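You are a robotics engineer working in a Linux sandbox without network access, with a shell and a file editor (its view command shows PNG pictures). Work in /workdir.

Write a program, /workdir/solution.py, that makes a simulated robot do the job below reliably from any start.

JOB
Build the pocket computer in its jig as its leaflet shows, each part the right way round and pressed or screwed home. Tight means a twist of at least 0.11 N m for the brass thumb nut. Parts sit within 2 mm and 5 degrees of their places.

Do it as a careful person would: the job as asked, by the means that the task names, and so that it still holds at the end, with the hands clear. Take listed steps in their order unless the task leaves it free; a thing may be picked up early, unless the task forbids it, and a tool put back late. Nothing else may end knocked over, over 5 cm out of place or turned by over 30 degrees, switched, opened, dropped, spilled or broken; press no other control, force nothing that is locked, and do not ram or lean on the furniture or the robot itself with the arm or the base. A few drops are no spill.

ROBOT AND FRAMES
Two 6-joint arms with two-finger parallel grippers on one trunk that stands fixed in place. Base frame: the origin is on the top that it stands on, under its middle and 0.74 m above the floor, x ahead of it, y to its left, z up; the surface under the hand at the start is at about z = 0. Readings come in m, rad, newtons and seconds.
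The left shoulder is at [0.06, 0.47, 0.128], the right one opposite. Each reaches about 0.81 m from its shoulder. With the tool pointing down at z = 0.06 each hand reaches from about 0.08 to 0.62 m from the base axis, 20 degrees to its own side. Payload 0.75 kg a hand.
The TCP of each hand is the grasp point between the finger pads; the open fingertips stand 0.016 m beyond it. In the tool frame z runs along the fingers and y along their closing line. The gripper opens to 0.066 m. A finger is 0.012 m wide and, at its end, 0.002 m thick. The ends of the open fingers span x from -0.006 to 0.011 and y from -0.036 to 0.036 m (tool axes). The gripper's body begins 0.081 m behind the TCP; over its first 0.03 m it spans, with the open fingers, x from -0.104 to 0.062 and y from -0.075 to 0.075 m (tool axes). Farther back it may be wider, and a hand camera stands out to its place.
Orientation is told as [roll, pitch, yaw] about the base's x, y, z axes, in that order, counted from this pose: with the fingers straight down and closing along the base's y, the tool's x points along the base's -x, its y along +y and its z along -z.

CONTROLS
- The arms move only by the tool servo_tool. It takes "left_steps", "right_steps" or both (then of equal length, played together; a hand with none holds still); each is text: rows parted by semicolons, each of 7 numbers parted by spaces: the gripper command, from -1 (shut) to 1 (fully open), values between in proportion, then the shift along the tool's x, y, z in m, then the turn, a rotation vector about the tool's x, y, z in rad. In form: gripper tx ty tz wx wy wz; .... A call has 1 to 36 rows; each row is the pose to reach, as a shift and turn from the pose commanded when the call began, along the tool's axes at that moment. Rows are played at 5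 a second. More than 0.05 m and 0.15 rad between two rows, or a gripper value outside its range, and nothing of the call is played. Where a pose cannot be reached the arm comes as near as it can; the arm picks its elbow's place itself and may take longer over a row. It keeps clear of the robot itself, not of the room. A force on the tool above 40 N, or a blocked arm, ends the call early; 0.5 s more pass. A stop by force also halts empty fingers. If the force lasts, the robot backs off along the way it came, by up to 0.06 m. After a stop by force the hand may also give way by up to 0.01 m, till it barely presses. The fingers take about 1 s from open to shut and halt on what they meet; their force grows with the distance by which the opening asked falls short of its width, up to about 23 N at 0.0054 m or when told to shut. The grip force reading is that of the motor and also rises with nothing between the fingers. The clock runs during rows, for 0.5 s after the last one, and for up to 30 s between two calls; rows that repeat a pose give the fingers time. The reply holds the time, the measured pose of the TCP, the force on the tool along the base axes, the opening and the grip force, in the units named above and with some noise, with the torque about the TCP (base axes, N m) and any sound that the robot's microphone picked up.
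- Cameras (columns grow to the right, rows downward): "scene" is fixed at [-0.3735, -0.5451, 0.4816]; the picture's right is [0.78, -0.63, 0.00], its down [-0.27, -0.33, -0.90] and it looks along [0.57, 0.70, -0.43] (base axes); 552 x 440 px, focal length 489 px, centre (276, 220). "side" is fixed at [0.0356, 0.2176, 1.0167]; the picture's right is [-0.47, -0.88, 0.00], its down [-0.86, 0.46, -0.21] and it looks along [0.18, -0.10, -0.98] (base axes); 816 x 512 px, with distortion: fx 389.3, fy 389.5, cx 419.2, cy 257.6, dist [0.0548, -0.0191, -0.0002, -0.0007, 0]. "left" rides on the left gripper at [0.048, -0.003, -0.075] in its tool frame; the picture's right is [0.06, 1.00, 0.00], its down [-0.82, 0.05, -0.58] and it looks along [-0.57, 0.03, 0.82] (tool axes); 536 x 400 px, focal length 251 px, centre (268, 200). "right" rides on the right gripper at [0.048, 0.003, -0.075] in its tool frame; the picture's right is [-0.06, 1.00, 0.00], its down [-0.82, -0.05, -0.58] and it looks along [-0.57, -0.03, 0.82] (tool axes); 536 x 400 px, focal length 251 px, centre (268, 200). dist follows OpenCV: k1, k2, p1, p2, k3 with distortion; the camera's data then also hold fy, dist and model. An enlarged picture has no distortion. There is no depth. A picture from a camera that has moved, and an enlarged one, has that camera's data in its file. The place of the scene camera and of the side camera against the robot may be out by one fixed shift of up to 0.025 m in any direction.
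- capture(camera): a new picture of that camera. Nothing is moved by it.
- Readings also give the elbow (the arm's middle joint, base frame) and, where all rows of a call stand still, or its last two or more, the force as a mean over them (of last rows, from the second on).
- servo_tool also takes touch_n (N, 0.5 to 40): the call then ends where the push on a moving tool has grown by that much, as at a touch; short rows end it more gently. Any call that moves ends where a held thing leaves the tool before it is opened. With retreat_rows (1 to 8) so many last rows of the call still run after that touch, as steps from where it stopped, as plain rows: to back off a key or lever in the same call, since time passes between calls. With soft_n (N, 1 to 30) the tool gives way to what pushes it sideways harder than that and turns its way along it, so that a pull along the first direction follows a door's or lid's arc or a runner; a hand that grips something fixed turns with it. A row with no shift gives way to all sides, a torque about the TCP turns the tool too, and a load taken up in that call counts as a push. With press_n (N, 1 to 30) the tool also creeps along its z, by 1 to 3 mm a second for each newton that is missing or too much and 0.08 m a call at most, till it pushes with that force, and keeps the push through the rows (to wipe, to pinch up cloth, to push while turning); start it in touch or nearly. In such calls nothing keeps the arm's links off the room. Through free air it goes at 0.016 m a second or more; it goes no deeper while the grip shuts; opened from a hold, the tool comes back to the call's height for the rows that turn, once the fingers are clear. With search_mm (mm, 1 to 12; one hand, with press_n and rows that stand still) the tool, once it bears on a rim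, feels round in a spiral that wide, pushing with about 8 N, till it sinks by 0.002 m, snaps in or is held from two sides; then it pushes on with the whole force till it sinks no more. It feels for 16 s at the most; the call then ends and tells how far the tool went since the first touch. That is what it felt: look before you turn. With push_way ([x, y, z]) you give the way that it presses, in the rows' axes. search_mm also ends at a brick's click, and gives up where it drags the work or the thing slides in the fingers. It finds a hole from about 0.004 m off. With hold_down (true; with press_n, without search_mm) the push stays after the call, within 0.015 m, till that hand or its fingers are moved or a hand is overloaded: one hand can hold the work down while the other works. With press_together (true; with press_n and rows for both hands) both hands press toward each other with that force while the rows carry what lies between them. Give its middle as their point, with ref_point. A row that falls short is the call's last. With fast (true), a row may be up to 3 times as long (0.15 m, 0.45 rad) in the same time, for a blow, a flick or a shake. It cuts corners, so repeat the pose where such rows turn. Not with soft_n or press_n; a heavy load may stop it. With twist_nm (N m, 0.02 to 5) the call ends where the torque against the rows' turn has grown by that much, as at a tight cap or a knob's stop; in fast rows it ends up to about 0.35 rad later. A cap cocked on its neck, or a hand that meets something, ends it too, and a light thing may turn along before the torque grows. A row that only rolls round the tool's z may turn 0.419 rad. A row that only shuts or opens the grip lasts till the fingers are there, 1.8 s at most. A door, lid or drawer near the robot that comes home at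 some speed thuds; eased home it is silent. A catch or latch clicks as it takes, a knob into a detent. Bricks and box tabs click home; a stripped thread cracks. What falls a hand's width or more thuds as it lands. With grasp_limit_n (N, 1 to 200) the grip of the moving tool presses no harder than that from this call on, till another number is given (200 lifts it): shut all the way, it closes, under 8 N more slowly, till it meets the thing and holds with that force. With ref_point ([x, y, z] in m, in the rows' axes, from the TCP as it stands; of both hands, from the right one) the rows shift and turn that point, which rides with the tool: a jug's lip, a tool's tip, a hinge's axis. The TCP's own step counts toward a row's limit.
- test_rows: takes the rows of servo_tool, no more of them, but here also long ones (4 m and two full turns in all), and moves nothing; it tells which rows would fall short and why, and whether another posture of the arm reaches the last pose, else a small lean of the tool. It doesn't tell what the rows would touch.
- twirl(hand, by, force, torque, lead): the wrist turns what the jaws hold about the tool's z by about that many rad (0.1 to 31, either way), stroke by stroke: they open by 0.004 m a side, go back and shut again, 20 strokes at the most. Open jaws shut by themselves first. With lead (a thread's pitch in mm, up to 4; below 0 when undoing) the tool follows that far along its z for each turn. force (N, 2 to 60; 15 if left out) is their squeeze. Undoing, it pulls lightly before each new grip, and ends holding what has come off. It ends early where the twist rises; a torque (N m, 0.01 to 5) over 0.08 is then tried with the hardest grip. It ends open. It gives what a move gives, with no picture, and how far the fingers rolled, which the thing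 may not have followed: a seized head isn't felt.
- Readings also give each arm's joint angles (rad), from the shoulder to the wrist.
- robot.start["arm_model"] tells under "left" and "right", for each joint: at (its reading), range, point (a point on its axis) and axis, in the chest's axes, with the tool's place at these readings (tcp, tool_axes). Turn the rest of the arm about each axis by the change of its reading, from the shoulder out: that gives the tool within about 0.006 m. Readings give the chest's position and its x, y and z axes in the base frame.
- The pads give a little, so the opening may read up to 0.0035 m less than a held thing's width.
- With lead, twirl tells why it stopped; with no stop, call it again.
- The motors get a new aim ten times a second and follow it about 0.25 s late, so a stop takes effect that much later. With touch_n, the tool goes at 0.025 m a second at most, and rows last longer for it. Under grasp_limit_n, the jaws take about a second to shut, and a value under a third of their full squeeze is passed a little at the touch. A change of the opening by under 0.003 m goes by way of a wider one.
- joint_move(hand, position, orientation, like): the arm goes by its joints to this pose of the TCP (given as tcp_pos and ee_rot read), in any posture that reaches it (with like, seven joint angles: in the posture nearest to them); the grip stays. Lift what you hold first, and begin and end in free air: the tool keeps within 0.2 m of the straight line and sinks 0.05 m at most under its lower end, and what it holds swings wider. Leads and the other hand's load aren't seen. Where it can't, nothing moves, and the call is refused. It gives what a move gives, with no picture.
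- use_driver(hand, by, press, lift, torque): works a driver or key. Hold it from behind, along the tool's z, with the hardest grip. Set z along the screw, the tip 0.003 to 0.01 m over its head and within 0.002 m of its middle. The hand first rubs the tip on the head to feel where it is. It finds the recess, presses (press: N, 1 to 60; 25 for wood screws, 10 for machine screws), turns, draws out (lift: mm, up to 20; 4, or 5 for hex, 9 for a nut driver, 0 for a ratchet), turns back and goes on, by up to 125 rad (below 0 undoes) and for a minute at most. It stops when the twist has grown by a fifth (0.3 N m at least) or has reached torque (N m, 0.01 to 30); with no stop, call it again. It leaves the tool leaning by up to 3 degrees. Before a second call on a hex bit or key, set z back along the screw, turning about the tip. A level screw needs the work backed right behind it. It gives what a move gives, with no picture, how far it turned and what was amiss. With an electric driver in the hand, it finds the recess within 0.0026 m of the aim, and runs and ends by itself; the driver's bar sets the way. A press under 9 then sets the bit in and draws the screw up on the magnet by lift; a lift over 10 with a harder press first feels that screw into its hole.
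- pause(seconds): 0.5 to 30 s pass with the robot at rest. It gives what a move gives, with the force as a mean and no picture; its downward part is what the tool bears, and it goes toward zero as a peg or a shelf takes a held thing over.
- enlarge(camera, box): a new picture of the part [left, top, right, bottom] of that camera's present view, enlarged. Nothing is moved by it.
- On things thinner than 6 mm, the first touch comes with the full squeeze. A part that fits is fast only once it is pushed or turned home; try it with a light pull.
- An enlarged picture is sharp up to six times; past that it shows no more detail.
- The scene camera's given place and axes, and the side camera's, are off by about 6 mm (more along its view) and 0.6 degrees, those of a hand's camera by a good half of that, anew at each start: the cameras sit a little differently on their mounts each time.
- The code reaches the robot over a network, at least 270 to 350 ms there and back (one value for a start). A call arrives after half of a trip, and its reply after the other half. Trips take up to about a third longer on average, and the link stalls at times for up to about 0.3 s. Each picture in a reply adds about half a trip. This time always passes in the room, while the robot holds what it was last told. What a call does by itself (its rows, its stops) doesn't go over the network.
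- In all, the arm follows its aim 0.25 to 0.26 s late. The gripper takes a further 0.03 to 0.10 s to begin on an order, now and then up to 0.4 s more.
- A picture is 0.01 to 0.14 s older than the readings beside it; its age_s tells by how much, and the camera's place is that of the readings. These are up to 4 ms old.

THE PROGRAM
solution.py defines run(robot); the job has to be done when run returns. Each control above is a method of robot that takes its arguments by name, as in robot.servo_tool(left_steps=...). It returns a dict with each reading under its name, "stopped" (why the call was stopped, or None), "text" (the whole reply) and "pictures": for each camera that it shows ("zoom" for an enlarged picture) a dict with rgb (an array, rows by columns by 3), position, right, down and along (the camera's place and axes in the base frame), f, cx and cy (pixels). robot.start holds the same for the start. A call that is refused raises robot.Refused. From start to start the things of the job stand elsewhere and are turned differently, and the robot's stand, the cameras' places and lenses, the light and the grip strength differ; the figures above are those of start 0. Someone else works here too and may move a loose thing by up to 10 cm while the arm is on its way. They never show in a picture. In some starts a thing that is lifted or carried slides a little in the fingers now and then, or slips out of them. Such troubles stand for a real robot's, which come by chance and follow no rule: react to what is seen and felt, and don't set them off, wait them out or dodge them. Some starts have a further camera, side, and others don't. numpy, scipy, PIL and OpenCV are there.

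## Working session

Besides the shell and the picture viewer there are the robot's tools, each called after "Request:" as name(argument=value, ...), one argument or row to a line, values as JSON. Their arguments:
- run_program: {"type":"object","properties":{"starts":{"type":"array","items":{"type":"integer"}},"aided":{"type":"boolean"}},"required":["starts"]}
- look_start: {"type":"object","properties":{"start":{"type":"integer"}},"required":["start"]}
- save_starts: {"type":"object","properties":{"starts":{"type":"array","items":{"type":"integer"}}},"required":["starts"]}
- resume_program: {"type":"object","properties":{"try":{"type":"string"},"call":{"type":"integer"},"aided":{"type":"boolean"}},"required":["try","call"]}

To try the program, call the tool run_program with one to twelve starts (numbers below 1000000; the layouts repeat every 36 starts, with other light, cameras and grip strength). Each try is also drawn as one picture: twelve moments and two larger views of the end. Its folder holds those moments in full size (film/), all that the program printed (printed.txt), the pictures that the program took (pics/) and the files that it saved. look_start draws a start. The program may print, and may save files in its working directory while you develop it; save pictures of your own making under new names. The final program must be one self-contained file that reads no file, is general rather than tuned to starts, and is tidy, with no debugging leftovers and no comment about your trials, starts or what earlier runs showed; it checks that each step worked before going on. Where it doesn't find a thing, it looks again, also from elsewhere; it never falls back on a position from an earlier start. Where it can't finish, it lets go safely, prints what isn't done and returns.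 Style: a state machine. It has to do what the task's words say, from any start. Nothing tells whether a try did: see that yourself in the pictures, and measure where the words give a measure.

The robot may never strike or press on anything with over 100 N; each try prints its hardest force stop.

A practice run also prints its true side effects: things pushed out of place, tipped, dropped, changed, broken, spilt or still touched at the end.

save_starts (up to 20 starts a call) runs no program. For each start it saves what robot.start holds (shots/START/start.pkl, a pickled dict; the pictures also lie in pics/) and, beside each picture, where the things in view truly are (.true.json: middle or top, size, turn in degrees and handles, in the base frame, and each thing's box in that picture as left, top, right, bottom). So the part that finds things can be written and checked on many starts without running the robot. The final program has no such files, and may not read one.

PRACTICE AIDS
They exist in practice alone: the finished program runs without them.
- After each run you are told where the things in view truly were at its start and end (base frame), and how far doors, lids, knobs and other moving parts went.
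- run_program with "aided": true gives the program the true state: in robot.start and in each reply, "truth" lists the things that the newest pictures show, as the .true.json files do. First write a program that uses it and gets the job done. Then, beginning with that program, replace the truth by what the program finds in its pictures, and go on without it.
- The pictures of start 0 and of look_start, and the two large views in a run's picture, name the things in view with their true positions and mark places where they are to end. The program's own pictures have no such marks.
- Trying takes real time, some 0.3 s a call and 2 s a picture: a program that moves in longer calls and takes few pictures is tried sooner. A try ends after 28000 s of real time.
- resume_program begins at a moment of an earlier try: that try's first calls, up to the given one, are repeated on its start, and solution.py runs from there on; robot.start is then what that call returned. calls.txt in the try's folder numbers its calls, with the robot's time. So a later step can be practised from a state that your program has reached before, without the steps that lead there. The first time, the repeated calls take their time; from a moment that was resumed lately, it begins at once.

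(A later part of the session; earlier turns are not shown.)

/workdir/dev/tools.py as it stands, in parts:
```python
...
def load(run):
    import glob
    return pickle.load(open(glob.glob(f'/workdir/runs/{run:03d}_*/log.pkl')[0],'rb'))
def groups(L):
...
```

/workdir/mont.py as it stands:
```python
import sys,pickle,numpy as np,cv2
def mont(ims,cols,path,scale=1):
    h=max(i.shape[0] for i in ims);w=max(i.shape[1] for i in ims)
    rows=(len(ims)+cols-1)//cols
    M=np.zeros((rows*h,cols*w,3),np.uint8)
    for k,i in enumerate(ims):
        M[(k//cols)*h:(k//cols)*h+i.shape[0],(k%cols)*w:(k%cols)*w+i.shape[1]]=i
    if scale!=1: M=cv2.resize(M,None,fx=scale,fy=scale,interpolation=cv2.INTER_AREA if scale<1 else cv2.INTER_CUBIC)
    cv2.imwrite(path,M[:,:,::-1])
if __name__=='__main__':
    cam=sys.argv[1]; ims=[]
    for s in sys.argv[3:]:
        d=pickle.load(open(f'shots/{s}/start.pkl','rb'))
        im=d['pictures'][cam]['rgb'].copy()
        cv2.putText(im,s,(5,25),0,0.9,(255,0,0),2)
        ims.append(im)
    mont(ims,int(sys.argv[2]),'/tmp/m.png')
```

```bash
cd /workdir/dev && cat base.py kin.py tools.py ba.py pm.py c1.py c2.py m4.py m6.py; cat ../solution.py; cat ../tab.py
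```

```text
import numpy as np, cv2, time, pickle
from scipy.spatial.transform import Rotation as Rot
R0=np.diag([-1.,1,-1])
def Rof(e): return Rot.from_euler('xyz',e).as_matrix()@R0
def eof(R): return Rot.from_matrix(R@R0).as_euler('xyz')
def T_(R,p):
    T=np.eye(4);T[:3,:3]=R;T[:3,3]=p;return T
def rv(w): return Rot.from_rotvec(w).as_matrix()
def lg(R): return Rot.from_matrix(R).as_rotvec()
inv=np.linalg.inv
class Log:
    """wraps robot; logs every call"""
    def __init__(s,robot):
        s.robot=robot; s.log=[('start',{},robot.start)]; s.start=robot.start; s.Refused=robot.Refused; s.tag=None
    def __getattr__(s,n):
        def f(**k):
            r=getattr(s.robot,n)(**k); s.log.append((n,dict(k,tag=s.tag),r)); return r
        return f
    def save(s): pickle.dump(s.log,open('log.pkl','wb'))
from base import *
IDX=[0,1,3,4,5,6]
class Kin:
    def __init__(s,m,chest=(0,0,0.128)):
        s.q0=np.array(m['at'])[IDX]; s.pt=np.array(m['point'])[IDX]+chest; s.ax=np.array(m['axis'])[IDX]
        s.ax/=np.linalg.norm(s.ax,axis=1)[:,None]
        s.rng=np.array(m['range'])[IDX]
        U,_,V=np.linalg.svd(np.array(m['tool_axes']).T)
        s.T0=T_(U@V,np.array(m['tcp'])+chest)
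    def fk(s,q,jac=False):
        T=np.eye(4); P=[];A=[]
        for i in range(6):
            P.append(T[:3,:3]@s.pt[i]+T[:3,3]);A.append(T[:3,:3]@s.ax[i])
            R=rv(s.ax[i]*(q[i]-s.q0[i])); T=T@T_(R,s.pt[i]-R@s.pt[i])
        T=T@s.T0
        if not jac: return T
        P=np.array(P);A=np.array(A)
        return T,np.vstack([np.cross(A,T[:3,3]-P).T,A.T])
    def ik(s,T,q):
        q=np.array(q,float)
        for _ in range(30):
            F,J=s.fk(q,True); e=np.r_[T[:3,3]-F[:3,3],lg(T[:3,:3]@F[:3,:3].T)]
            d=np.linalg.solve(J.T@J+1e-6*np.eye(6),J.T@e); q+=np.clip(d,-.4,.4)
            if abs(e).max()<1e-7: break
        return q
import sys,pickle,time
sys.path.insert(0,'/workdir')
from vision import *
from mont import mont
def camT(p): 
    U,_,V=np.linalg.svd(np.c_[p['right'],p['down'],p['along']]); return pose(U@V,p['position'])
def load(run):
    import glob
    return pickle.load(open(glob.glob(f'/workdir/runs/{run:03d}_*/log.pkl')[0],'rb'))
def groups(L):
    G=[]
    for i,(n,k,r) in enumerate(L):
        if n=='capture':
            p=r['pictures'][k['camera']]; w=table_colour(p['rgb'])
            G.append(dict(i=i,tag=k['tag'],hand=k['camera'],T=camT(p),views=[View(p,w)],white=w,pics=[p]))
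        if n=='enlarge' and G:
            G[-1]['views'].append(View(r['pictures']['zoom'],G[-1]['white'])); G[-1]['pics'].append(r['pictures']['zoom'])
    return G
def draw(view,bodies,scale=1,others=(),colour=None):
    im=np.clip(view.rgb,0,255).astype(np.uint8)
    if scale!=1: im=cv2.resize(im,None,fx=scale,fy=scale,interpolation=cv2.INTER_CUBIC)
    for k,(s,T) in enumerate(bodies):
        o=Outline(view,s,T,[b for j,b in enumerate(bodies) if j!=k]+list(others),spacing=4/scale**.5,most=3000)
        if len(o.points)<1: continue
        off,tr=o.offsets(T,3)
        for p,a,t in zip((view.project(apply(T,o.points))+.5)*scale-.5,off,tr):
            c=(0,255,0) if t>.2 and abs(a)<.9 else (255,255,0) if t>.2 else (255,0,255)
            x,y=int(round(p[0])),int(round(p[1]))
            if 0<=x<im.shape[1] and 0<=y<im.shape[0]: im[y,x]=c
            if scale>1.4: cv2.circle(im,(x,y),1,c,-1)
    return im
def ortho(view,T,z,x0,x1,y0,y1,res,grid=10,plane='xy'):
    xs=np.arange(x0,x1,1/res); ys=np.arange(y1,y0,-1/res)
    X,Y=np.meshgrid(xs,ys); Z=np.full_like(X,z)
    P={'xy':(X,Y,Z),'xz':(X,Z,Y),'yz':(Z,X,Y)}[plane]
    px=view.project(apply(T,np.stack(P,-1)*MM)).astype(np.float32)
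    im=np.clip(cv2.remap(view.rgb,px[...,0],px[...,1],cv2.INTER_CUBIC),0,255).astype(np.uint8)
    im=np.ascontiguousarray(im); ov=im.copy()
    for x in np.arange(math.ceil(x0/grid)*grid,x1,grid):
        u=int(round((x-x0)*res)); ov[:,u:u+1]=(0,255,255); cv2.putText(im,f'{x:g}',(u+1,10),0,.35,(255,255,0)); cv2.putText(ov,f'{x:g}',(u+1,10),0,.35,(255,255,0))
    for y in np.arange(math.ceil(y0/grid)*grid,y1,grid):
        v=int(round((y1-y)*res)); ov[v:v+1]=(0,255,255); cv2.putText(im,f'{y:g}',(0,v-1),0,.35,(255,255,0)); cv2.putText(ov,f'{y:g}',(0,v-1),0,.35,(255,255,0))
    return cv2.addWeighted(im,.7,ov,.3,0)
def save(im,path='/tmp/m.png'): cv2.imwrite(path,im[:,:,::-1])
def camcov(place,mm,deg,omm=0.01,odeg=0.01):
    A=adjoint(inv(place)); return A@spread(mm,deg)@A.T+spread(omm,odeg)
np.set_printoptions(precision=2,suppress=True,linewidth=170)
def ps(T):
    s=pose_step(T); return np.r_[s[:3]/MM,s[3:]/DEG]
from tools import *
def ba(build,par,free,obs,iters=((4,2),(3,1.2),(3,1),(2,.7),(2,.6)),sig=1.5,verbose=True):
    """obs: list of dict(views=[(view,shift)], P=pose, others=[])"""
    par=dict(par); p0=dict(par); n=len(free)
    for reach,tol in iters:
        S=build(**par); Sp=[build(**{**par,k:par[k]+.05}) for k in free]
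        rows=[];offs=[];trs=[]
        for gi,o in enumerate(obs):
            for v,sh in o['views']:
                P=sh@o['P']; ol=Outline(v,S,P,o.get('others',[]),spacing=3,most=1500)
                if len(ol.points)<5: continue
                sc=math.sqrt(v.f/251)
                off,tr=ol.offsets(P,math.ceil(reach*sc)); J=ol.jacobian(P)
                a,b=S.edges[ol.edge,0],S.edges[ol.edge,1]; t=(((ol.points-a)*(b-a)).sum(1)/((b-a)**2).sum(1))[:,None]
                R=np.zeros((len(off),n+6*len(obs))); R[:,n+6*gi:n+6*gi+6]=J*np.r_[[MM]*3,[DEG]*3]
                for k,s in enumerate(Sp):
                    R[:,k]=((s.edges[ol.edge,0]*(1-t)+s.edges[ol.edge,1]*t-ol.points)*J[:,:3]).sum(1)/.05
                rows.append(R/sc);offs.append(off/sc);trs.append(tr)
        R=np.vstack(rows);off=np.concatenate(offs);tr=np.concatenate(trs)
        pw=np.r_[np.full(n,1/sig**2),np.full(6*len(obs),.1)]; away=np.r_[[par[k]-p0[k] for k in free],np.zeros(6*len(obs))]
        x=np.zeros(R.shape[1])
        for _ in range(8):
            m=off-R@x; w=tr/(1+(m/tol)**2)**2
            N=R.T@(R*w[:,None])+np.diag(pw); x=np.linalg.solve(N,R.T@(w*off)-pw*away)
        for k,name in enumerate(free): par[name]+=x[k]
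        for gi,o in enumerate(obs): o['P']=o['P']@step_pose(x[n+6*gi:n+6*gi+6]*np.r_[[MM]*3,[DEG]*3])
    sd=np.sqrt(np.diag(inv(N)))
    if verbose:
        print('support',np.mean((tr>.2)&(abs(m)<.9)).round(2),'rms',np.sqrt((w*m*m).sum()/w.sum()).round(3))
        print(', '.join(f'{k}={par[k]:.2f}({sd[i]:.2f})' for i,k in enumerate(free)))
    return par
def obs_of(g,P): return dict(views=[(v,inv(camT(p))@g['T']) for v,p in zip(g['views'],g['pics'])],P=P,tag=g['tag'])
def cone(x,y,d0,d1,z0,z1,c): return Solid([(x+a,y+b,z0) for a,b in circle(d0)],[(x+a,y+b,z1) for a,b in circle(d1)],c)
from ba import *
import inspect
def frame(L=150,W=128,H=23,t=5,bw=16,zb=15,h1=-62,h2=48,hd=6,ox=67.5,ol=12,ow=12,Hb=23):
    S=[box(0,a*(W-t)/2,L,t,0,H,'black') for a in(-1,1)]+[box(a*(L-t)/2,0,t,W-2*t,0,H,'black') for a in(-1,1)]
    S+=[box(0,0,L-2*t,bw,zb,Hb,'black'),box(ox,0,ol,ow,Hb,Hb+.1,'orange')]+[disc(x,0,hd,Hb,Hb+.05,'glass') for x in(h1,h2)]
    return Shape(S)
def screen(L=150,W=56,z0=4,H=12,gl=124,gw=42,gy=1.5,gx=0,ox=57,oy=-23.5,ol=10,ow=3.4,fx=65,fy=24,fl=8,fw=4):
    return Shape([box(0,0,L,W,z0,H,'green',2.5),box(gx,gy,gl,gw,H,H+.1,'glass'),box(ox,oy,ol,ow,H,H+.1,'orange')])
def key(L=150,W=56,z0=4,zt=10,H=13,px=11,py=11.5,kb=9,kt=7.6,x0=0,y0=0):
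    S=[box(0,0,L,W,z0,zt,'green',2.5)]
    for r in range(4):
        for c in range(12):
            if r==0 and c==6: continue
            x=x0+(c-5.5)*px; y=y0+(r-1.5)*py; e=0
            if r==0 and c==5: x+=px/2; e=px
            S.append(Solid(*[[(x+a*(k+e)/2,y+b*k/2,z) for a,b in((1,1),(-1,1),(-1,-1),(1,-1))] for k,z in((kb,zt),(kt,H))],'orange' if (r,c)==(3,0) else 'cream'))
    return Shape(S)
def board(L=112,W=50,t=2,H=9,p1=-27,p2=1,p3=29,pl=14,pl2=16,py=20.5,pw=9,sx=-27,sy=-3,sl=40.4,sw=18,st=2,zs=5,rx=30,ry=-3,ro=20.5,ri=16.5,zr=6,cx=1,cl=24,cy=-22.5,cw=5,zc=9,ox=-52,oy=-3,ol=4,ow=24,hx=50,hy=18,hd=7.5):
    S=[box(0,0,L,W,0,t,'blue',2),box(cx,cy,cl,cw,t,zc,'cream'),box(ox,oy,ol,ow,t,t+.1,'orange')]
    S+=[box(x,py,l,pw,H-.2,H,'metal') for x,l in((p1,pl),(p2,pl2),(p3,pl))]+[box(x,py,l,pw,t,H-.2,'glass',plain=True) for x,l in((p1,pl),(p2,pl2),(p3,pl))]
    S+=[box(sx,sy+a*(sw-st)/2,sl,st,t,zs,'cream') for a in(-1,1)]+[box(sx+a*(sl-st)/2,sy,st,sw-2*st,t,zs,'cream') for a in(-1,1)]
    o,i=circle(ro)[::2]+(rx,ry),circle(ri)[::2]+(rx,ry)
    S+=[prism([o[k-1],o[k],i[k],i[k-1]],t,zr,'black') for k in range(16)]
    S+=[disc(a*hx,hy,hd,t,t+.05,'brass') for a in(-1,1)]
    return Shape(S)
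def cpu(L=44,W=30,z0=3,zt=5,H=8,lx=0,ll=22,lw=22,ox=-20,ol=4,ow=24):
    return Shape([box(0,0,L,W,z0,zt,'pcb',1.5),box(lx,0,ll+2,lw+2,zt,H-1,'pcb',plain=True),box(lx,0,ll,lw,H-.1,H,'metal'),box(ox,0,ol,ow,zt,zt+.1,'orange')])
def sink(L=28,zb=4,H=10,p=6.25,k=3):
    return Shape([box(0,0,L,L,0,zb,'copper')]+[box(a*p,b*p,k,k,zb,H,'copper') for a in range(-2,3) for b in range(-2,3)])
def speaker(D=28,z0=4,H=12,d=16,g=23,zg=12.4):
    return Shape([disc(0,0,D,z0,H,'black'),disc(0,0,d,0,z0,'black'),disc(0,0,g,H,zg,'grille')])
def nut(D=15,H=11,d=5.6):
    return Shape([disc(0,0,D,0,H,'brass'),disc(0,0,d,H,H+.05,'glass')])
def cell(L=50,D=18,xr=16,b=7,e=25):
    return Shape([rod(-L/2,xr,9,D,'purple'),rod(xr,e,9,D,'red')])
def defaults(f): return {k:v.default for k,v in inspect.signature(f).parameters.items()}
from tools import *
from models import *
import kin
J=jig_shape(); W=flat_pose(.245,0,0,-90*DEG)
out={}
for s in (7,13,26):
    L=pickle.load(open(f'/workdir/runs/007_start{s}/log.pkl','rb'))
    for g in groups(L):
        if g['tag']!='cal': continue
        h=g['hand']; P=inv(g['T'])@W
        F=fit(g['views'],J,P,camcov(P,6,4))
        F=fit(g['views'],J,F.place,camcov(P,3,1))
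        n,k,r=L[g['i']-1]
        K=kin.Kin(L[0][2]['arm_model'][h]); T=kin.T_(kin.Rof(r[h+'_ee_rot']),r[h+'_tcp_pos'])
        out.setdefault((s,h),dict(model=L[0][2]['arm_model'][h],obs=[]))['obs'].append(dict(Tc=g['T'],P=F.place,cov=F.covariance,sup=F.support,cnt=F.count,q=np.array(r[h+'_joint angles'])[kin.IDX],qc=k['qc'],T=T,white=g['white']))
for k,v in out.items(): print(k,np.array([o['sup'] for o in v['obs']]))
pickle.dump(out,open('cal.pkl','wb'))
for k in((7,'right'),(13,'left')):
  for o in out[k]['obs'][:11]: print(o['q'],ps(inv(o['Tc'])@W@inv(o['P'])),round(o['sup'],2))
from tools import *
import kin
from scipy.optimize import least_squares
D=pickle.load(open('cal.pkl','rb')); W=flat_pose(.245,0,0,-90*DEG)
def grav(K,q):
    T,J=K.fk(q,True); A=J[3:].T
    # joint points
    M=np.eye(4);P=[]
    for i in range(6):
        P.append(apply(M,K.pt[i])); R=turn(K.ax[i]*(q[i]-K.q0[i])); M=M@pose(R,K.pt[i]-R@K.pt[i])
    P=np.array(P)
    masses=[(1,.8,(P[1]+P[2])*.5),(2,.32,P[2]*.65+P[4]*.35),(3,.41,P[2]*.2+P[4]*.8),(4,.12,P[4]*.8+T[:3,3]*.2),(5,.6,apply(T,[-.01,0,-.1]))]
    return np.array([sum(m*A[i]@np.cross(c-P[i],[0,0,-9.81]) for l,m,c in masses if l>=i) for i in range(6)])
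for key,d in D.items():
    K=kin.Kin(d['model']); obs=d['obs']
    X0=inv(obs[0]['T'])@obs[0]['Tc']
    X0=pose(turn(np.mean([turn_vector((inv(o['T'])@o['Tc'])[:3,:3]) for o in obs],0)),np.mean([(inv(o['T'])@o['Tc'])[:3,3] for o in obs],0))
    prev=None
    for o in obs:
        o['qf']=K.ik(o['Tc']@inv(X0),o['q']); o['g']=grav(K,o['qf']); o['dir']=np.sign(o['q']-prev) if prev is not None else np.zeros(6); prev=o['q']
        o['Li']=inv(np.linalg.cholesky(o['cov']*4+adjoint(inv(o['P']))@spread(.1,.02)@adjoint(inv(o['P'])).T))
    def res(x,raw=False):
        r=[]
        for o in obs:
            q=o['qf']+x[:6]*DEG+x[12:18]*DEG*o['g']+x[18:24]*DEG*o['dir']+x[24:30]*DEG*np.tanh(o['g']/.05)
            C=K.fk(q)@X0@step_pose(x[6:12]*np.r_[[MM]*3,[DEG]*3])
            Wj=W@step_pose(x[30:36]*np.r_[[MM]*3,[DEG]*3])
            if raw:
                Tt=Wj@inv(o['P'])@inv(X0); Tp=C@inv(X0); r.append(np.r_[(Tt-Tp)[:3,3]/MM,turn_vector(Tt[:3,:3]@Tp[:3,:3].T)/DEG])
            else: r.append(o['Li']@pose_step(inv(o['P'])@inv(C)@Wj))
        return np.array(r)
    print(key,'X0',ps(X0))
    for name,sg in (('off+he',[3]*6+[4]*3+[.5]*3+[0]*18+[.5,.5,.01,.01,.01,.3]),('+grav',[3]*6+[4]*3+[.5]*3+[0,1,1,3,3,0]+[0]*12+[.5,.5,.01,.01,.01,.3]),('+back',[3]*6+[4]*3+[.5]*3+[0,1,1,3,3,0]+[.5]*6+[0,0,0,.5,.5,.5]+[.5,.5,.01,.01,.01,.3])):
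        sg=np.array(sg,float); on=sg>0
        def full(y): x=np.zeros(36); x[on]=y; return x
        s=least_squares(lambda y:np.r_[res(full(y)).ravel(),y/sg[on]],np.zeros(on.sum()),max_nfev=8); x=full(s.x)
        print(' ',name,'chi',np.sqrt(np.mean(res(x)**2)).round(2),'rms',np.sqrt((res(x,True)**2).mean(0)))
        if name!='off+he': print('      off',x[:6],'he',x[6:12],'g',x[13:17],*(('dir',x[18:24],'sg',x[27:30]) if name=='+back' else ()))
from ba import *
G={g['tag']:g for g in groups(load(6))}
TR=dict(frame=(.132,.224,63),screen=(.378,.204,-94),key=(.48,-.24,-106),board=(.037,-.196,-154),cpu=(.092,-.041,112),sink=(.085,-.103,42),speaker=(.308,-.143,0),nut=(.353,-.151,0),cell=(.249,-.171,-55))
def Wof(n): x,y,a=TR[n]; return flat_pose(x,y,0,a*DEG)
if __name__=='__main__':
    M=dict(frame=Shape([box(0,61,150,6,0,23,'black'),box(0,-61,150,6,0,23,'black'),box(72,0,6,116,0,23,'black'),box(-72,0,6,116,0,23,'black'),box(0,0,138,16,15,23,'black')]),
     screen=Shape([box(0,0,150,56,4,12,'green',2.5),box(0,0,122,42,12,12.1,'glass')]),key=Shape([box(0,0,150,56,4,10,'green',2.5)]),board=Shape([box(0,0,112,50,0,2,'blue',2)]))
    ims=[]
    for tag,z,ext,res in (('frame_-27_0',23,(-80,80,-70,70),5),('screen_-4_0',12,(-80,80,-35,35),5),('key_-16_0',13,(-80,80,-35,35),5),('board_116_0',2,(-60,60,-30,30),6.6)):
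        g=G[tag];n=tag.split('_')[0];P=inv(g['T'])@Wof(n)
        F=fit(g['views'],M[n],P,camcov(P,5,4)); print(tag,F.support,F.count)
        ims.append(ortho(g['views'][1],F.place,z,*ext,res))
    a=np.zeros((1100,1600,3),np.uint8); a[:700,:800]=ims[0]; a[:350,800:]=ims[1]; a[350:700,800:]=ims[2]; a[700:700+ims[3].shape[0],:ims[3].shape[1]]=ims[3]
    z=cv2.imread('/workdir/runs/003_start7/pics/015_zoom.png')[:,:,::-1]; a[700:,800:]=cv2.resize(z[80:430,50:750],(800,400),interpolation=cv2.INTER_CUBIC)
    save(a)
from m4 import *
import pm
fixed=dict(frame='L W H',screen='L W H fx fy fl fw',key='L W H',board='L W t',cpu='L W H',sink='L H',speaker='D H',nut='D H',cell='D b')
ims=[]
for n in sys.argv[1:]:
    build=getattr(pm,n); par=pm.defaults(build); S=build(); obs=[]
    for tag,g in G.items():
        if tag.split('_')[0]!=n or tag in('sink_42_0','cpu_112_0'): continue
        P=inv(g['T'])@Wof(n)
        if g['hand']=='right' and len(sys.argv)>1 and 'D' in globals(): P=D@P
        F=fit(g['views'],S,P,camcov(P,5,3)); 
        print(tag,round(F.support,2),F.count,ps(inv(g['T'])@Wof(n)@inv(F.place)))
        if tag=='key_-16_55': D=F.place@inv(P)
        if F.support>.45: obs.append(obs_of(g,F.place))
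    if not obs: continue
    par=ba(build,par,[k for k in par if k not in fixed[n].split()],obs); S=build(**par)
    for o in obs[:2]:
        v,sh=o['views'][1]; ims.append(draw(v,[(S,sh@o['P'])]))
mont(ims,4,'/tmp/m.png',.8)
import sys,json; sys.path.insert(0,'/workdir/dev')
from kin import *
def run(robot):
    t0=time.time()
    robot=Log(robot); rng=np.random.default_rng(1)
    jig=None
    import glob
    K={h:Kin(robot.start['arm_model'][h]) for h in('left','right')}
    C={};Q={}
    def jm(h,p,e):
        r=robot.joint_move(hand=h,position=list(p),orientation=list(e),like=robot.log[-1][2].get(h+'_joint angles',robot.start[h+'_joint angles']))
        C[h]=T_(Rof(e),p); Q[h]=K[h].ik(C[h],np.array(r[h+'_joint angles'])[IDX])
    def mv(h,q,g=1):
        n=1
        while True:
            Ts=[C[h]]+[K[h].fk(Q[h]+(q-Q[h])*k/n) for k in range(1,n+1)]
            if all(np.linalg.norm((inv(a)@b)[:3,3])<.045 and np.linalg.norm(lg((inv(a)@b)[:3,:3]))<.14 for a,b in zip(Ts,Ts[1:])): break
            n+=1
        Ts=Ts[1:]+[Ts[-1]]*2
        while Ts:
            part,Ts=Ts[:36],Ts[36:]
            rows=[[g,*(inv(C[h])@T)[:3,3],*lg((inv(C[h])@T)[:3,:3])] for T in part]
            r=robot.servo_tool(**{h+'_steps':';'.join(' '.join(f'{v:.6f}' for v in r) for r in rows)}); C[h]=part[-1]
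            if r['stopped']: print(r['stopped'])
        Q[h]=q; robot.log[-1][1]['qc']=q
    park={'left':[0.3,0.42,0.22],'right':[0.3,-0.42,0.25]}
    for h in K: jm(h,park[h],[0,0,0])
    for h,sg in(('left',1),('right',-1)):
        qp=Q[h].copy(); poses=[]
        while len(poses)<22:
            az=rng.uniform(-2.6,2.6); inc=rng.uniform(0,.8); D=rng.uniform(.17,.36)
            R=rv([0,0,az])@rv([rng.uniform(-.25,.25),0,0])@rv([0,-(inc-.3),0])@R0
            ray=R@np.array([-np.sin(.3),0,np.cos(.3)])
            p=np.array([.245,0,0.01])+rng.uniform(-.03,.03,3)*[1,1,0]-D*ray-R@np.array([.048,0,-.075])
            if not(.09<p[2]<.25 and .17<p[0]<.34 and sg*p[1]>-.05): continue
            b=p-.12*R[:,2]
            if np.hypot(*b[:2])<.2 or b[0]>.38: continue
            a=np.arctan2(p[1]-.47*sg,p[0]-.06); q0=qp.copy(); q0[0]=-a*sg; q0[5]=qp[5]
            T=T_(R,p); q=K[h].ik(T_(rv([0,0,az])@R0,p),np.r_[q0[:5],q0[0]+sg*az if h=='left' else q0[0]-az]); q=K[h].ik(T,q)
            q[5]=(q[5]+np.pi)%(2*np.pi)-np.pi
            if np.abs(K[h].fk(q)-T).max()>1e-4 or q[2]<.5 or abs(q[5])>2.9 or not .5<q[4]<2.1 or abs(q[3])>1: continue
            poses.append(q)
        poses.sort(key=lambda q:q[5]); poses=poses[::2]+poses[1::2][::-1]
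        for q in poses:
            mv(h,q); robot.tag='cal'; robot.capture(camera=h)
        mv(h,qp)
        for g in(1,0.2,-0.5,-1):
            mv(h,qp,g);mv(h,qp,g); robot.tag=f'fing{g}'; robot.capture(camera=h); w=230 if g>0 else 110
            robot.enlarge(camera=h,box=[int(272-w/2),int(170-w*.373),int(272+w/2),int(170+w*.373)])
    robot.save(); print(t0,time.time())
import json,glob,pickle,os
for s in range(36):
    d=pickle.load(open(f'shots/{s}/start.pkl','rb'))
    T={}
    for f in glob.glob(f'shots/{s}/pics/*.true.json'):
        for t in json.load(open(f))['things']:
            T[(t['name'],tuple(t['centre']))]=t
    print('==',s,list(d['pictures']), d['left_tcp_pos'],d['right_tcp_pos'], d['arm_model']['left']['point'][0], d['pictures']['scene']['position'], d['pictures'].get('side',{}).get('position'))
    print('   '+'; '.join(f"{k[0]} {k[1][0]:.3f},{k[1][1]:.3f},{k[1][2]:.3f} y{t['yaw']:.0f}"+(f" t{t['tilt']}" if t['tilt'] else '') for k,t in sorted(T.items()) if 'banana' not in k[0]))
```

View /workdir/start0/pics/000_scene.png

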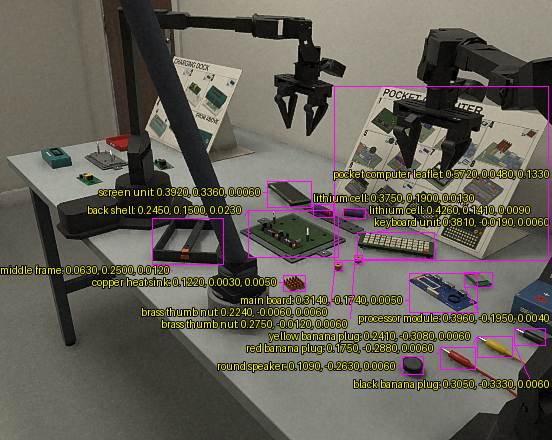

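View /workdir/start0/pics/000_side.png

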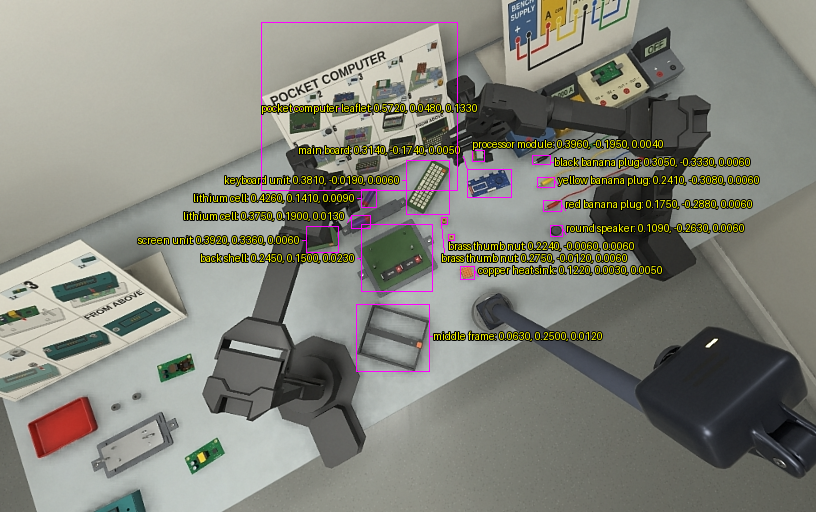

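```bash
cd /workdir && python3 - <<'E'
import json,glob,pickle,os
ab={'back shell':'J','main board':'B','processor module':'P','copper heat sink':'H','round speaker':'S','lithium cell':'C','middle frame':'F','brass thumb nut':'N','screen unit':'D','keyboard unit':'K','pocket computer leaflet':'L'}
for s in range(36):
    T={}
    for f in glob.glob(f'shots/{s}/pics/*.true.json'):
        for t in json.load(open(f))['things']:
            T[(t['name'],tuple(t['centre']))]=t
    print(s,' '.join(f"{ab.get(k[0],k[0])}{k[1][0]*100:.0f},{k[1][1]*100:.0f}" for k,t in sorted(T.items()) if 'banana' not in k[0]))
print(json.dumps(json.load(open(glob.glob('shots/0/pics/*side*.true.json')[0])))[:2500])
E
```

```text
0 J24,15 N22,-1 N28,-1 H12,0 K38,-2 C38,19 C43,14 B31,-17 F6,25 L57,5 P40,-20 S11,-26 D39,34
1 J24,0 N9,-24 N26,-14 H27,-20 K27,-35 C3,12 C47,24 B19,-18 F21,27 L57,-1 P-0,-19 S-1,-10 D37,20
2 J24,0 N20,-36 N25,-15 H6,-20 K36,-20 C23,20 C29,14 B11,-9 F11,26 L55,-4 P22,-22 S42,-33 D38,25
3 J24,10 N14,-30 N16,2 H43,2 K36,-11 C15,-4 C35,18 B13,-16 F23,32 L56,15 P23,-26 S24,-19 D40,39
4 J24,0 N27,-14 N35,-5 H44,-22 K37,-19 C44,5 C52,26 B12,-19 F17,19 L57,0 P16,-34 S18,-11 D38,22
5 J24,0 N20,-26 N33,-16 H3,-20 K37,-32 C29,-25 C44,-4 B15,-16 F17,24 L56,-8 P27,-17 S24,-25 D40,27
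6 J24,0 N5,-18 N35,-35 H21,-21 K41,-28 C29,20 C37,6 B12,-10 F17,28 L55,4 P2,-12 S38,-14 D38,27
7 N23,-40 N35,-15 H8,-10 dock leaflet45,74 K48,-24 C25,-17 C40,-4 B4,-20 F13,22 P9,-4 S31,-14 scorched board25,60 D38,20
8 N24,-38 N32,-27 H13,-36 dock leaflet45,74 K48,-33 C11,-5 C32,-18 B23,-21 F12,23 P34,14 S12,-29 scorched board25,60 D33,30
9 J24,0 N23,-32 N26,-28 H43,-16 K33,-19 C38,-4 C42,-22 B6,-16 F26,26 L57,-7 P24,-23 S40,-35 D44,26
10 J24,0 N23,-40 N30,-26 H31,-40 K41,-22 C12,7 C40,8 B26,-19 F20,25 L58,-8 P21,-36 S11,-22 D50,26
11 N26,-34 N42,-10 H9,-27 dock leaflet45,74 K38,-23 C40,11 C43,4 B6,-18 F20,24 P21,-33 S18,-21 scorched board25,60 D38,23
12 J24,0 N7,-6 N30,-18 H27,-12 K37,-20 C10,-1 C42,-5 B8,-22 F23,24 L57,3 P46,-28 S42,-40 D39,24
13 J24,0 N18,-26 N30,-13 H7,-28 K39,-22 C42,-5 C42,33 B21,-18 F20,27 L57,-1 P33,-35 S11,-20 D36,20
14 N16,-36 N25,-25 H36,-14 dock leaflet40,74 K36,-27 C22,-17 C29,-9 B6,-15 F-0,20 P8,-28 S18,-30 scorched board20,60 D30,26
15 N19,-31 N45,-14 H32,-31 dock leaflet45,74 K44,-34 C13,-4 C37,-10 B8,-28 F14,27 P20,-19 S19,-36 scorched board25,60 D40,19
16 J24,0 N5,-14 N26,-14 H36,-18 K45,-26 C12,3 C28,15 B12,-16 F14,26 L59,2 P44,4 S28,-40 D40,24
17 J24,0 N18,-20 N30,-36 H18,-14 K38,-19 C29,19 C37,-5 B0,-15 F12,27 L56,6 P11,-20 S17,-28 D38,21
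18 J24,0 N10,-18 N13,-8 H36,-31 K34,-19 C38,0 C43,-2 B16,-22 F8,23 L56,-6 P25,-33 S14,-37 D33,25
19 J24,0 N27,-24 N45,-22 H0,-22 K37,-21 C43,5 C44,-3 B18,-18 F20,30 L58,-3 P11,11 S14,-27 D40,24
20 J24,0 N18,-27 N23,-30 H23,-21 K30,-20 C38,-24 C44,-7 B14,-16 F14,24 L56,-7 P31,12 S13,-28 D38,25
21 J24,0 N14,-23 N30,-12 H28,13 K37,-25 C12,0 C43,-7 B8,-31 F15,27 L58,4 P54,-22 S23,-15 D38,29
22 J24,0 N10,-24 N20,-14 H5,-10 K39,-36 C23,-26 C40,-18 B30,-16 F21,24 L56,8 P50,-24 S12,-10 D39,20
23 N18,-33 N42,-10 H27,-30 dock leaflet45,74 K37,-20 C13,1 C38,-4 B12,-19 F17,21 P10,-27 S10,-10 scorched board25,60 D38,20
24 N29,-33 N42,-8 H38,-34 dock leaflet45,74 K39,-20 C28,-17 C41,0 B10,-15 F15,28 P23,-31 S15,-29 scorched board25,60 D43,30
25 N12,-17 N42,-10 H14,-32 dock leaflet45,74 K38,-31 C15,14 C27,-24 B24,-35 F19,31 P33,-18 S40,-14 scorched board25,60 D34,23
26 J24,0 N9,-7 N12,-30 H15,-2 K35,-34 C33,-14 C37,-21 B20,-17 F19,25 L58,-4 P25,-32 S44,-10 D38,25
27 J24,0 N12,-5 N18,-19 H18,-25 K37,-34 C27,-16 C41,-9 B36,-18 F22,24 L57,-6 P8,-17 S21,-36 D41,27
28 J24,10 N20,-14 N30,-20 H10,2 K34,-9 C21,37 C28,21 B19,-23 F4,18 L58,16 P35,-26 S23,-5 D39,32
29 J24,5 N21,-11 N38,-25 H13,-10 K32,-12 C32,24 C33,12 B1,-20 F13,29 L56,7 P10,-29 S40,-30 D46,37
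30 J20,10 N20,-2 N23,-8 H12,-9 K36,-11 C29,-4 C37,17 B3,-24 F7,29 L53,20 P12,-18 S26,-20 D36,30
31 J24,10 N14,-13 N29,-23 H19,-15 K39,-7 C29,-4 C41,12 B11,-6 F15,29 L56,6 P42,-21 S7,-33 D34,34
32 J24,0 N22,-35 N32,-22 H14,-4 K45,-26 C35,-8 C46,9 B10,-15 F16,22 L58,5 P10,-36 S27,-27 D34,20
33 J24,0 N33,-13 N33,-5 H36,-19 K30,-34 C26,15 C40,9 B18,-19 F19,29 L58,-2 P5,-27 S19,-32 D37,24
34 J24,5 N5,-13 N24,-11 H34,-8 K39,-20 C22,-16 C49,31 B13,-8 F12,27 L55,4 P11,-23 S21,-29 D38,26
35 J24,0 N12,-4 N14,-13 H22,-17 K36,-27 C35,-14 C48,29 B-1,-27 F14,29 L57,-0 P42,6 S25,-40 D36,18
{"time_s": 0.0, "things": [{"name": "main board", "centre": [0.314, -0.174, 0.005], "size": [0.112, 0.05, 0.009], "yaw": -98.0, "tilt": 0, "foot_top_z": [0.0, 0.009], "box": [467, 169, 511, 197]}, {"name": "round speaker", "centre": [0.109, -0.263, 0.006], "size": [0.028, 0.028, 0.012], "yaw": 160.0, "tilt": 0, "foot_top_z": [0.0, 0.013], "box": [550, 225, 562, 236]}, {"name": "middle frame", "centre": [0.063, 0.25, 0.012], "size": [0.15, 0.128, 0.023], "yaw": -134.0, "tilt": 0, "foot_top_z": [0.0, 0.023], "box": [356, 304, 429, 371]}, {"name": "processor module", "centre": [0.396, -0.195, 0.004], "size": [0.044, 0.03, 0.008], "yaw": -115.0, "tilt": 0, "foot_top_z": [0.0, 0.008], "box": [472, 150, 484, 161]}, {"name": "copper heat sink", "centre": [0.122, 0.003, 0.005], "size": [0.028, 0.028, 0.01], "yaw": -98.0, "tilt": 0, "foot_top_z": [0.0, 0.01], "box": [460, 266, 474, 279]}, {"name": "lithium cell", "centre": [0.375, 0.19, 0.013], "size": [0.05, 0.018, 0.018], "yaw": -90.0, "tilt": 0, "foot_top_z": [0.004, 0.022], "box": [351, 215, 370, 228]}, {"name": "lithium cell", "centre": [0.426, 0.141, 0.009], "size": [0.05, 0.018, 0.018], "yaw": 124.0, "tilt": 0, "foot_top_z": [0.0, 0.018], "box": [361,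 189, 376, 207]}, {"name": "brass thumb nut", "centre": [0.224, -0.006, 0.006], "size": [0.015, 0.015, 0.011], "yaw": 151.0, "tilt": 0, "foot_top_z": [0.0, 0.011], "box": [448, 234, 454, 240]}, {"name": "brass thumb nut", "centre": [0.275, -0.012, 0.006], "size": [0.015, 0.015, 0.011], "yaw": -44.0, "tilt": 0, "foot_top_z": [0.0, 0.011], "box": [441, 217, 447, 224]}, {"name": "screen unit", "centre": [0.392, 0.336, 0.006], "size": [0.15, 0.056, 0.012], "yaw": -105.0, "tilt": 0, "foot_top_z": [0.0, 0.012], "box": [306, 226, 338, 252]}, {"name": "keyboard unit", "centre": [0.381, -0.019, 0.006], "size": [0.15, 0.056, 0.013], "yaw": 123.0, "tilt": 0, "foot_top_z": [0.0, 0.013], "box": [406, 160, 449, 214]}, {"name": "back shell", "centre": [0.245, 0.15, 0.023], "size": [0.15, 0.128, 0.036], "yaw": -90.0, "tilt": 0, "foot_top_z": [0.005, 0.041], "box": [361, 224, 432, 291]}, {"name": "pocket computer leaflet", "centre": [0.572, 0.048, 0.133], "size": [0.42, 0.193, 0.265], "yaw": -92.0, "tilt": 0, "foot_top_z": [0.0, 0.265], "box": [261, 22, 457, 190]}, {"name": "yellow banana plug", "centre": [0.241, -0.308, 0.006], "size": [0.011, 0.011, 0.046], "yaw": -1.0, "tilt": 90, "foot_top_z": [0.0, 0.011], "box": [537, 177, 554, 187]}, {"name": "black banana plug", "centre"
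```

```bash
cd /workdir/dev && python3 - <<'E'
from tools import *
G=groups(load(6))
print([(g['tag'],g['hand'][0],len(g['views'])) for g in G])
ims=[g['pics'][1]['rgb'] for g in G if len(g['pics'])>1 and not g['tag'].startswith('jig')]
print(len(ims))
mont(ims[:24],6,'/tmp/m.png',.62)
E
```

```text
[('jig_0_0', 'l', 6), ('jig_0_45', 'l', 6), ('jig_-90_50', 'l', 6), ('jig_-140_45', 'l', 6), ('frame_-27_0', 'l', 2), ('frame_-27_45', 'l', 2), ('frame_-117_50', 'l', 2), ('screen_-4_0', 'l', 2), ('screen_-4_60', 'l', 4), ('screen_-94_60', 'l', 2), ('key_-16_0', 'r', 2), ('key_-16_55', 'r', 2), ('key_74_55', 'r', 2), ('nut_29_0', 'r', 2), ('nut_29_55', 'r', 2), ('speaker_20_0', 'r', 2), ('speaker_20_55', 'r', 2), ('cell_35_0', 'r', 2), ('cell_35_55', 'r', 2), ('cell_125_55', 'r', 2), ('board_116_0', 'r', 2), ('board_116_55', 'r', 2), ('board_26_55', 'r', 2), ('sink_42_0', 'r', 2), ('sink_42_55', 'r', 2), ('cpu_112_0', 'r', 2), ('cpu_112_55', 'r', 2), ('cpu_22_55', 'r', 2)]
24
```

View /tmp/m.png

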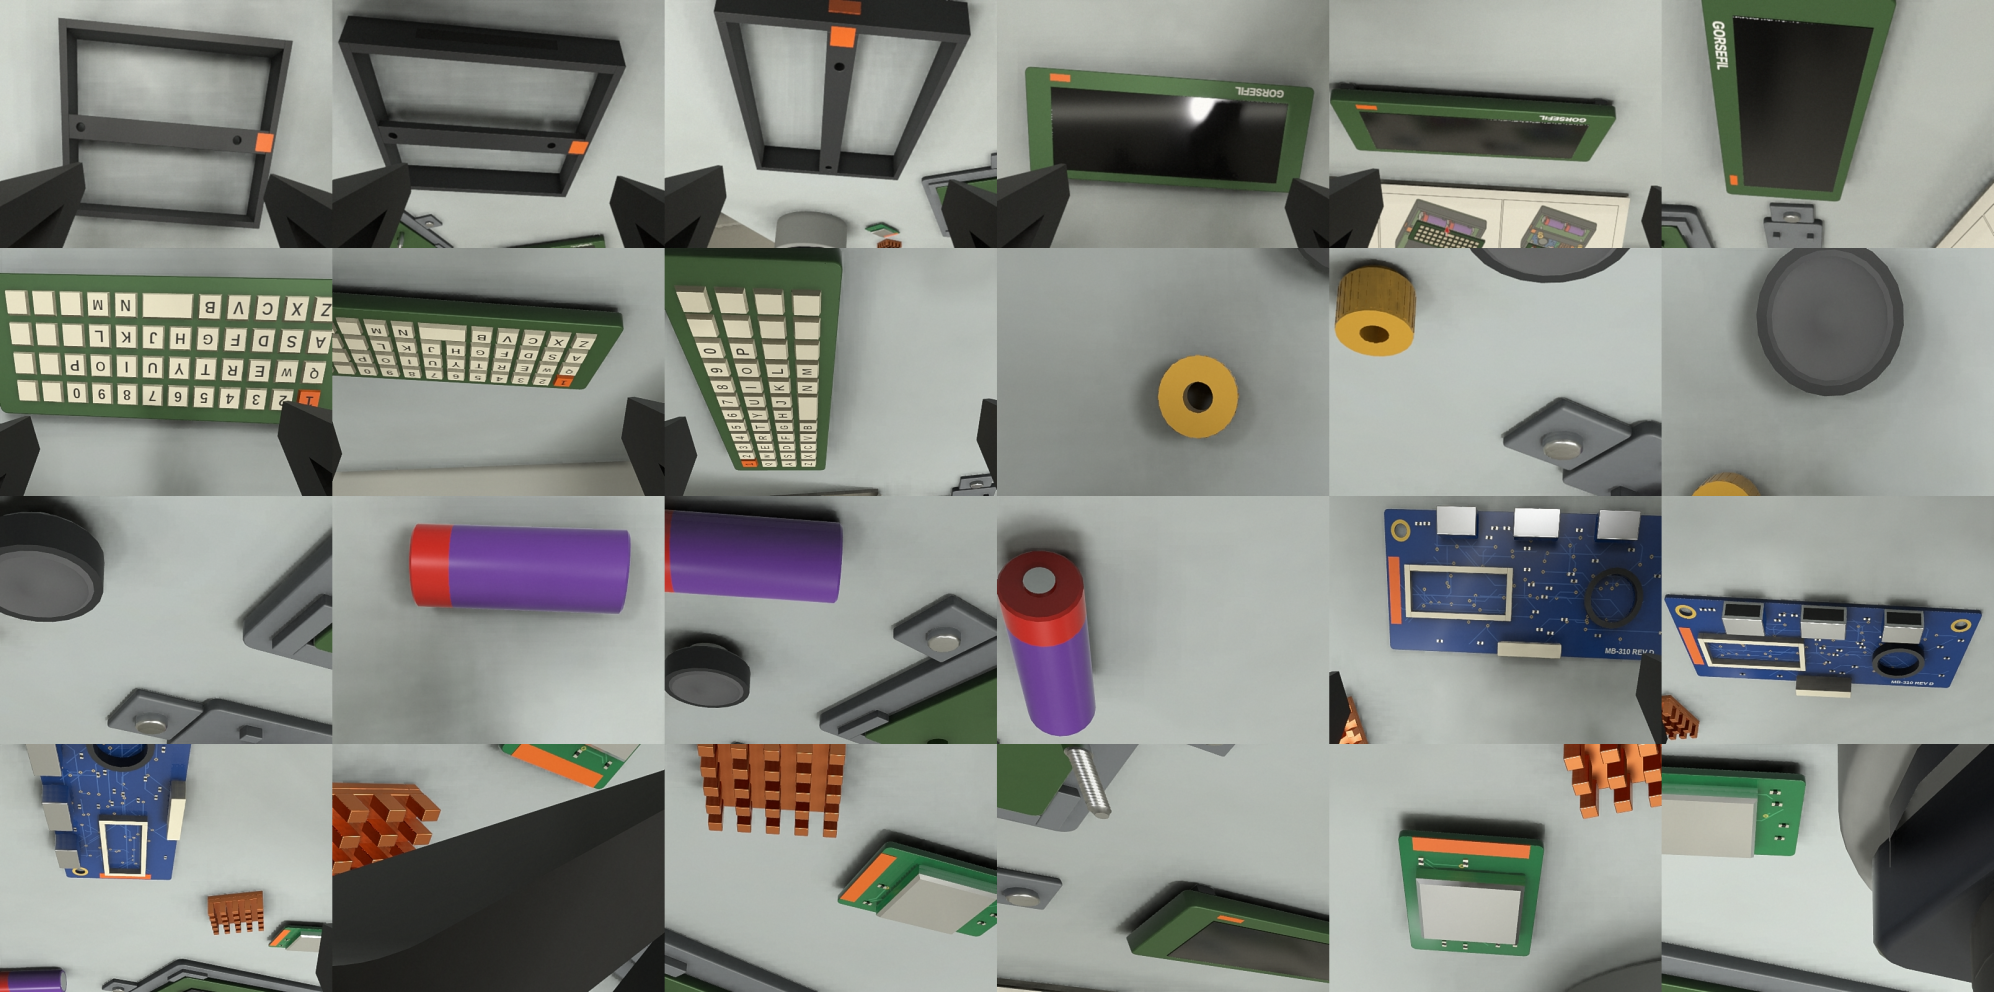

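```bash
cd /workdir/dev && ls ../runs/003_start7/pics ../runs/004_start7/pics | tr '\n' ' '; python3 - <<'E'
from tools import *
ims=[]
for s in (7,13,26):
    L=pickle.load(open(f'/workdir/runs/007_start{s}/log.pkl','rb'))
    for g in groups(L):
        if g['tag'].startswith('fing') and s==7: ims+= [g['pics'][0]['rgb']]
mont(ims,4,'/tmp/m.png',.9)
import glob
ims=[cv2.imread(f)[:,:,::-1] for f in sorted(glob.glob('/workdir/runs/003_start7/pics/*zoom.png'))]
print(len(ims),ims[0].shape)
mont([cv2.resize(i,(816,512)) for i in ims],4,'/tmp/m2.png',.6)
E
```

```text
../runs/003_start7/pics: 000_left.json 000_left.png 000_right.json 000_right.png 000_scene.json 000_scene.png 000_side.json 000_side.png 001_zoom.json 001_zoom.png 002_zoom.json 002_zoom.png 003_zoom.json 003_zoom.png 004_zoom.json 004_zoom.png 005_zoom.json 005_zoom.png 006_zoom.json 006_zoom.png 007_zoom.json 007_zoom.png 008_zoom.json 008_zoom.png 009_zoom.json 009_zoom.png 010_zoom.json 010_zoom.png 011_zoom.json 011_zoom.png 012_zoom.json 012_zoom.png 014_zoom.json 014_zoom.png 015_zoom.json 015_zoom.png  ../runs/004_start7/pics: 000_left.json 000_left.png 000_right.json 000_right.png 000_scene.json 000_scene.png 000_side.json 000_side.png 008_left.json 008_left.png 14 (510, 816, 3)
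```

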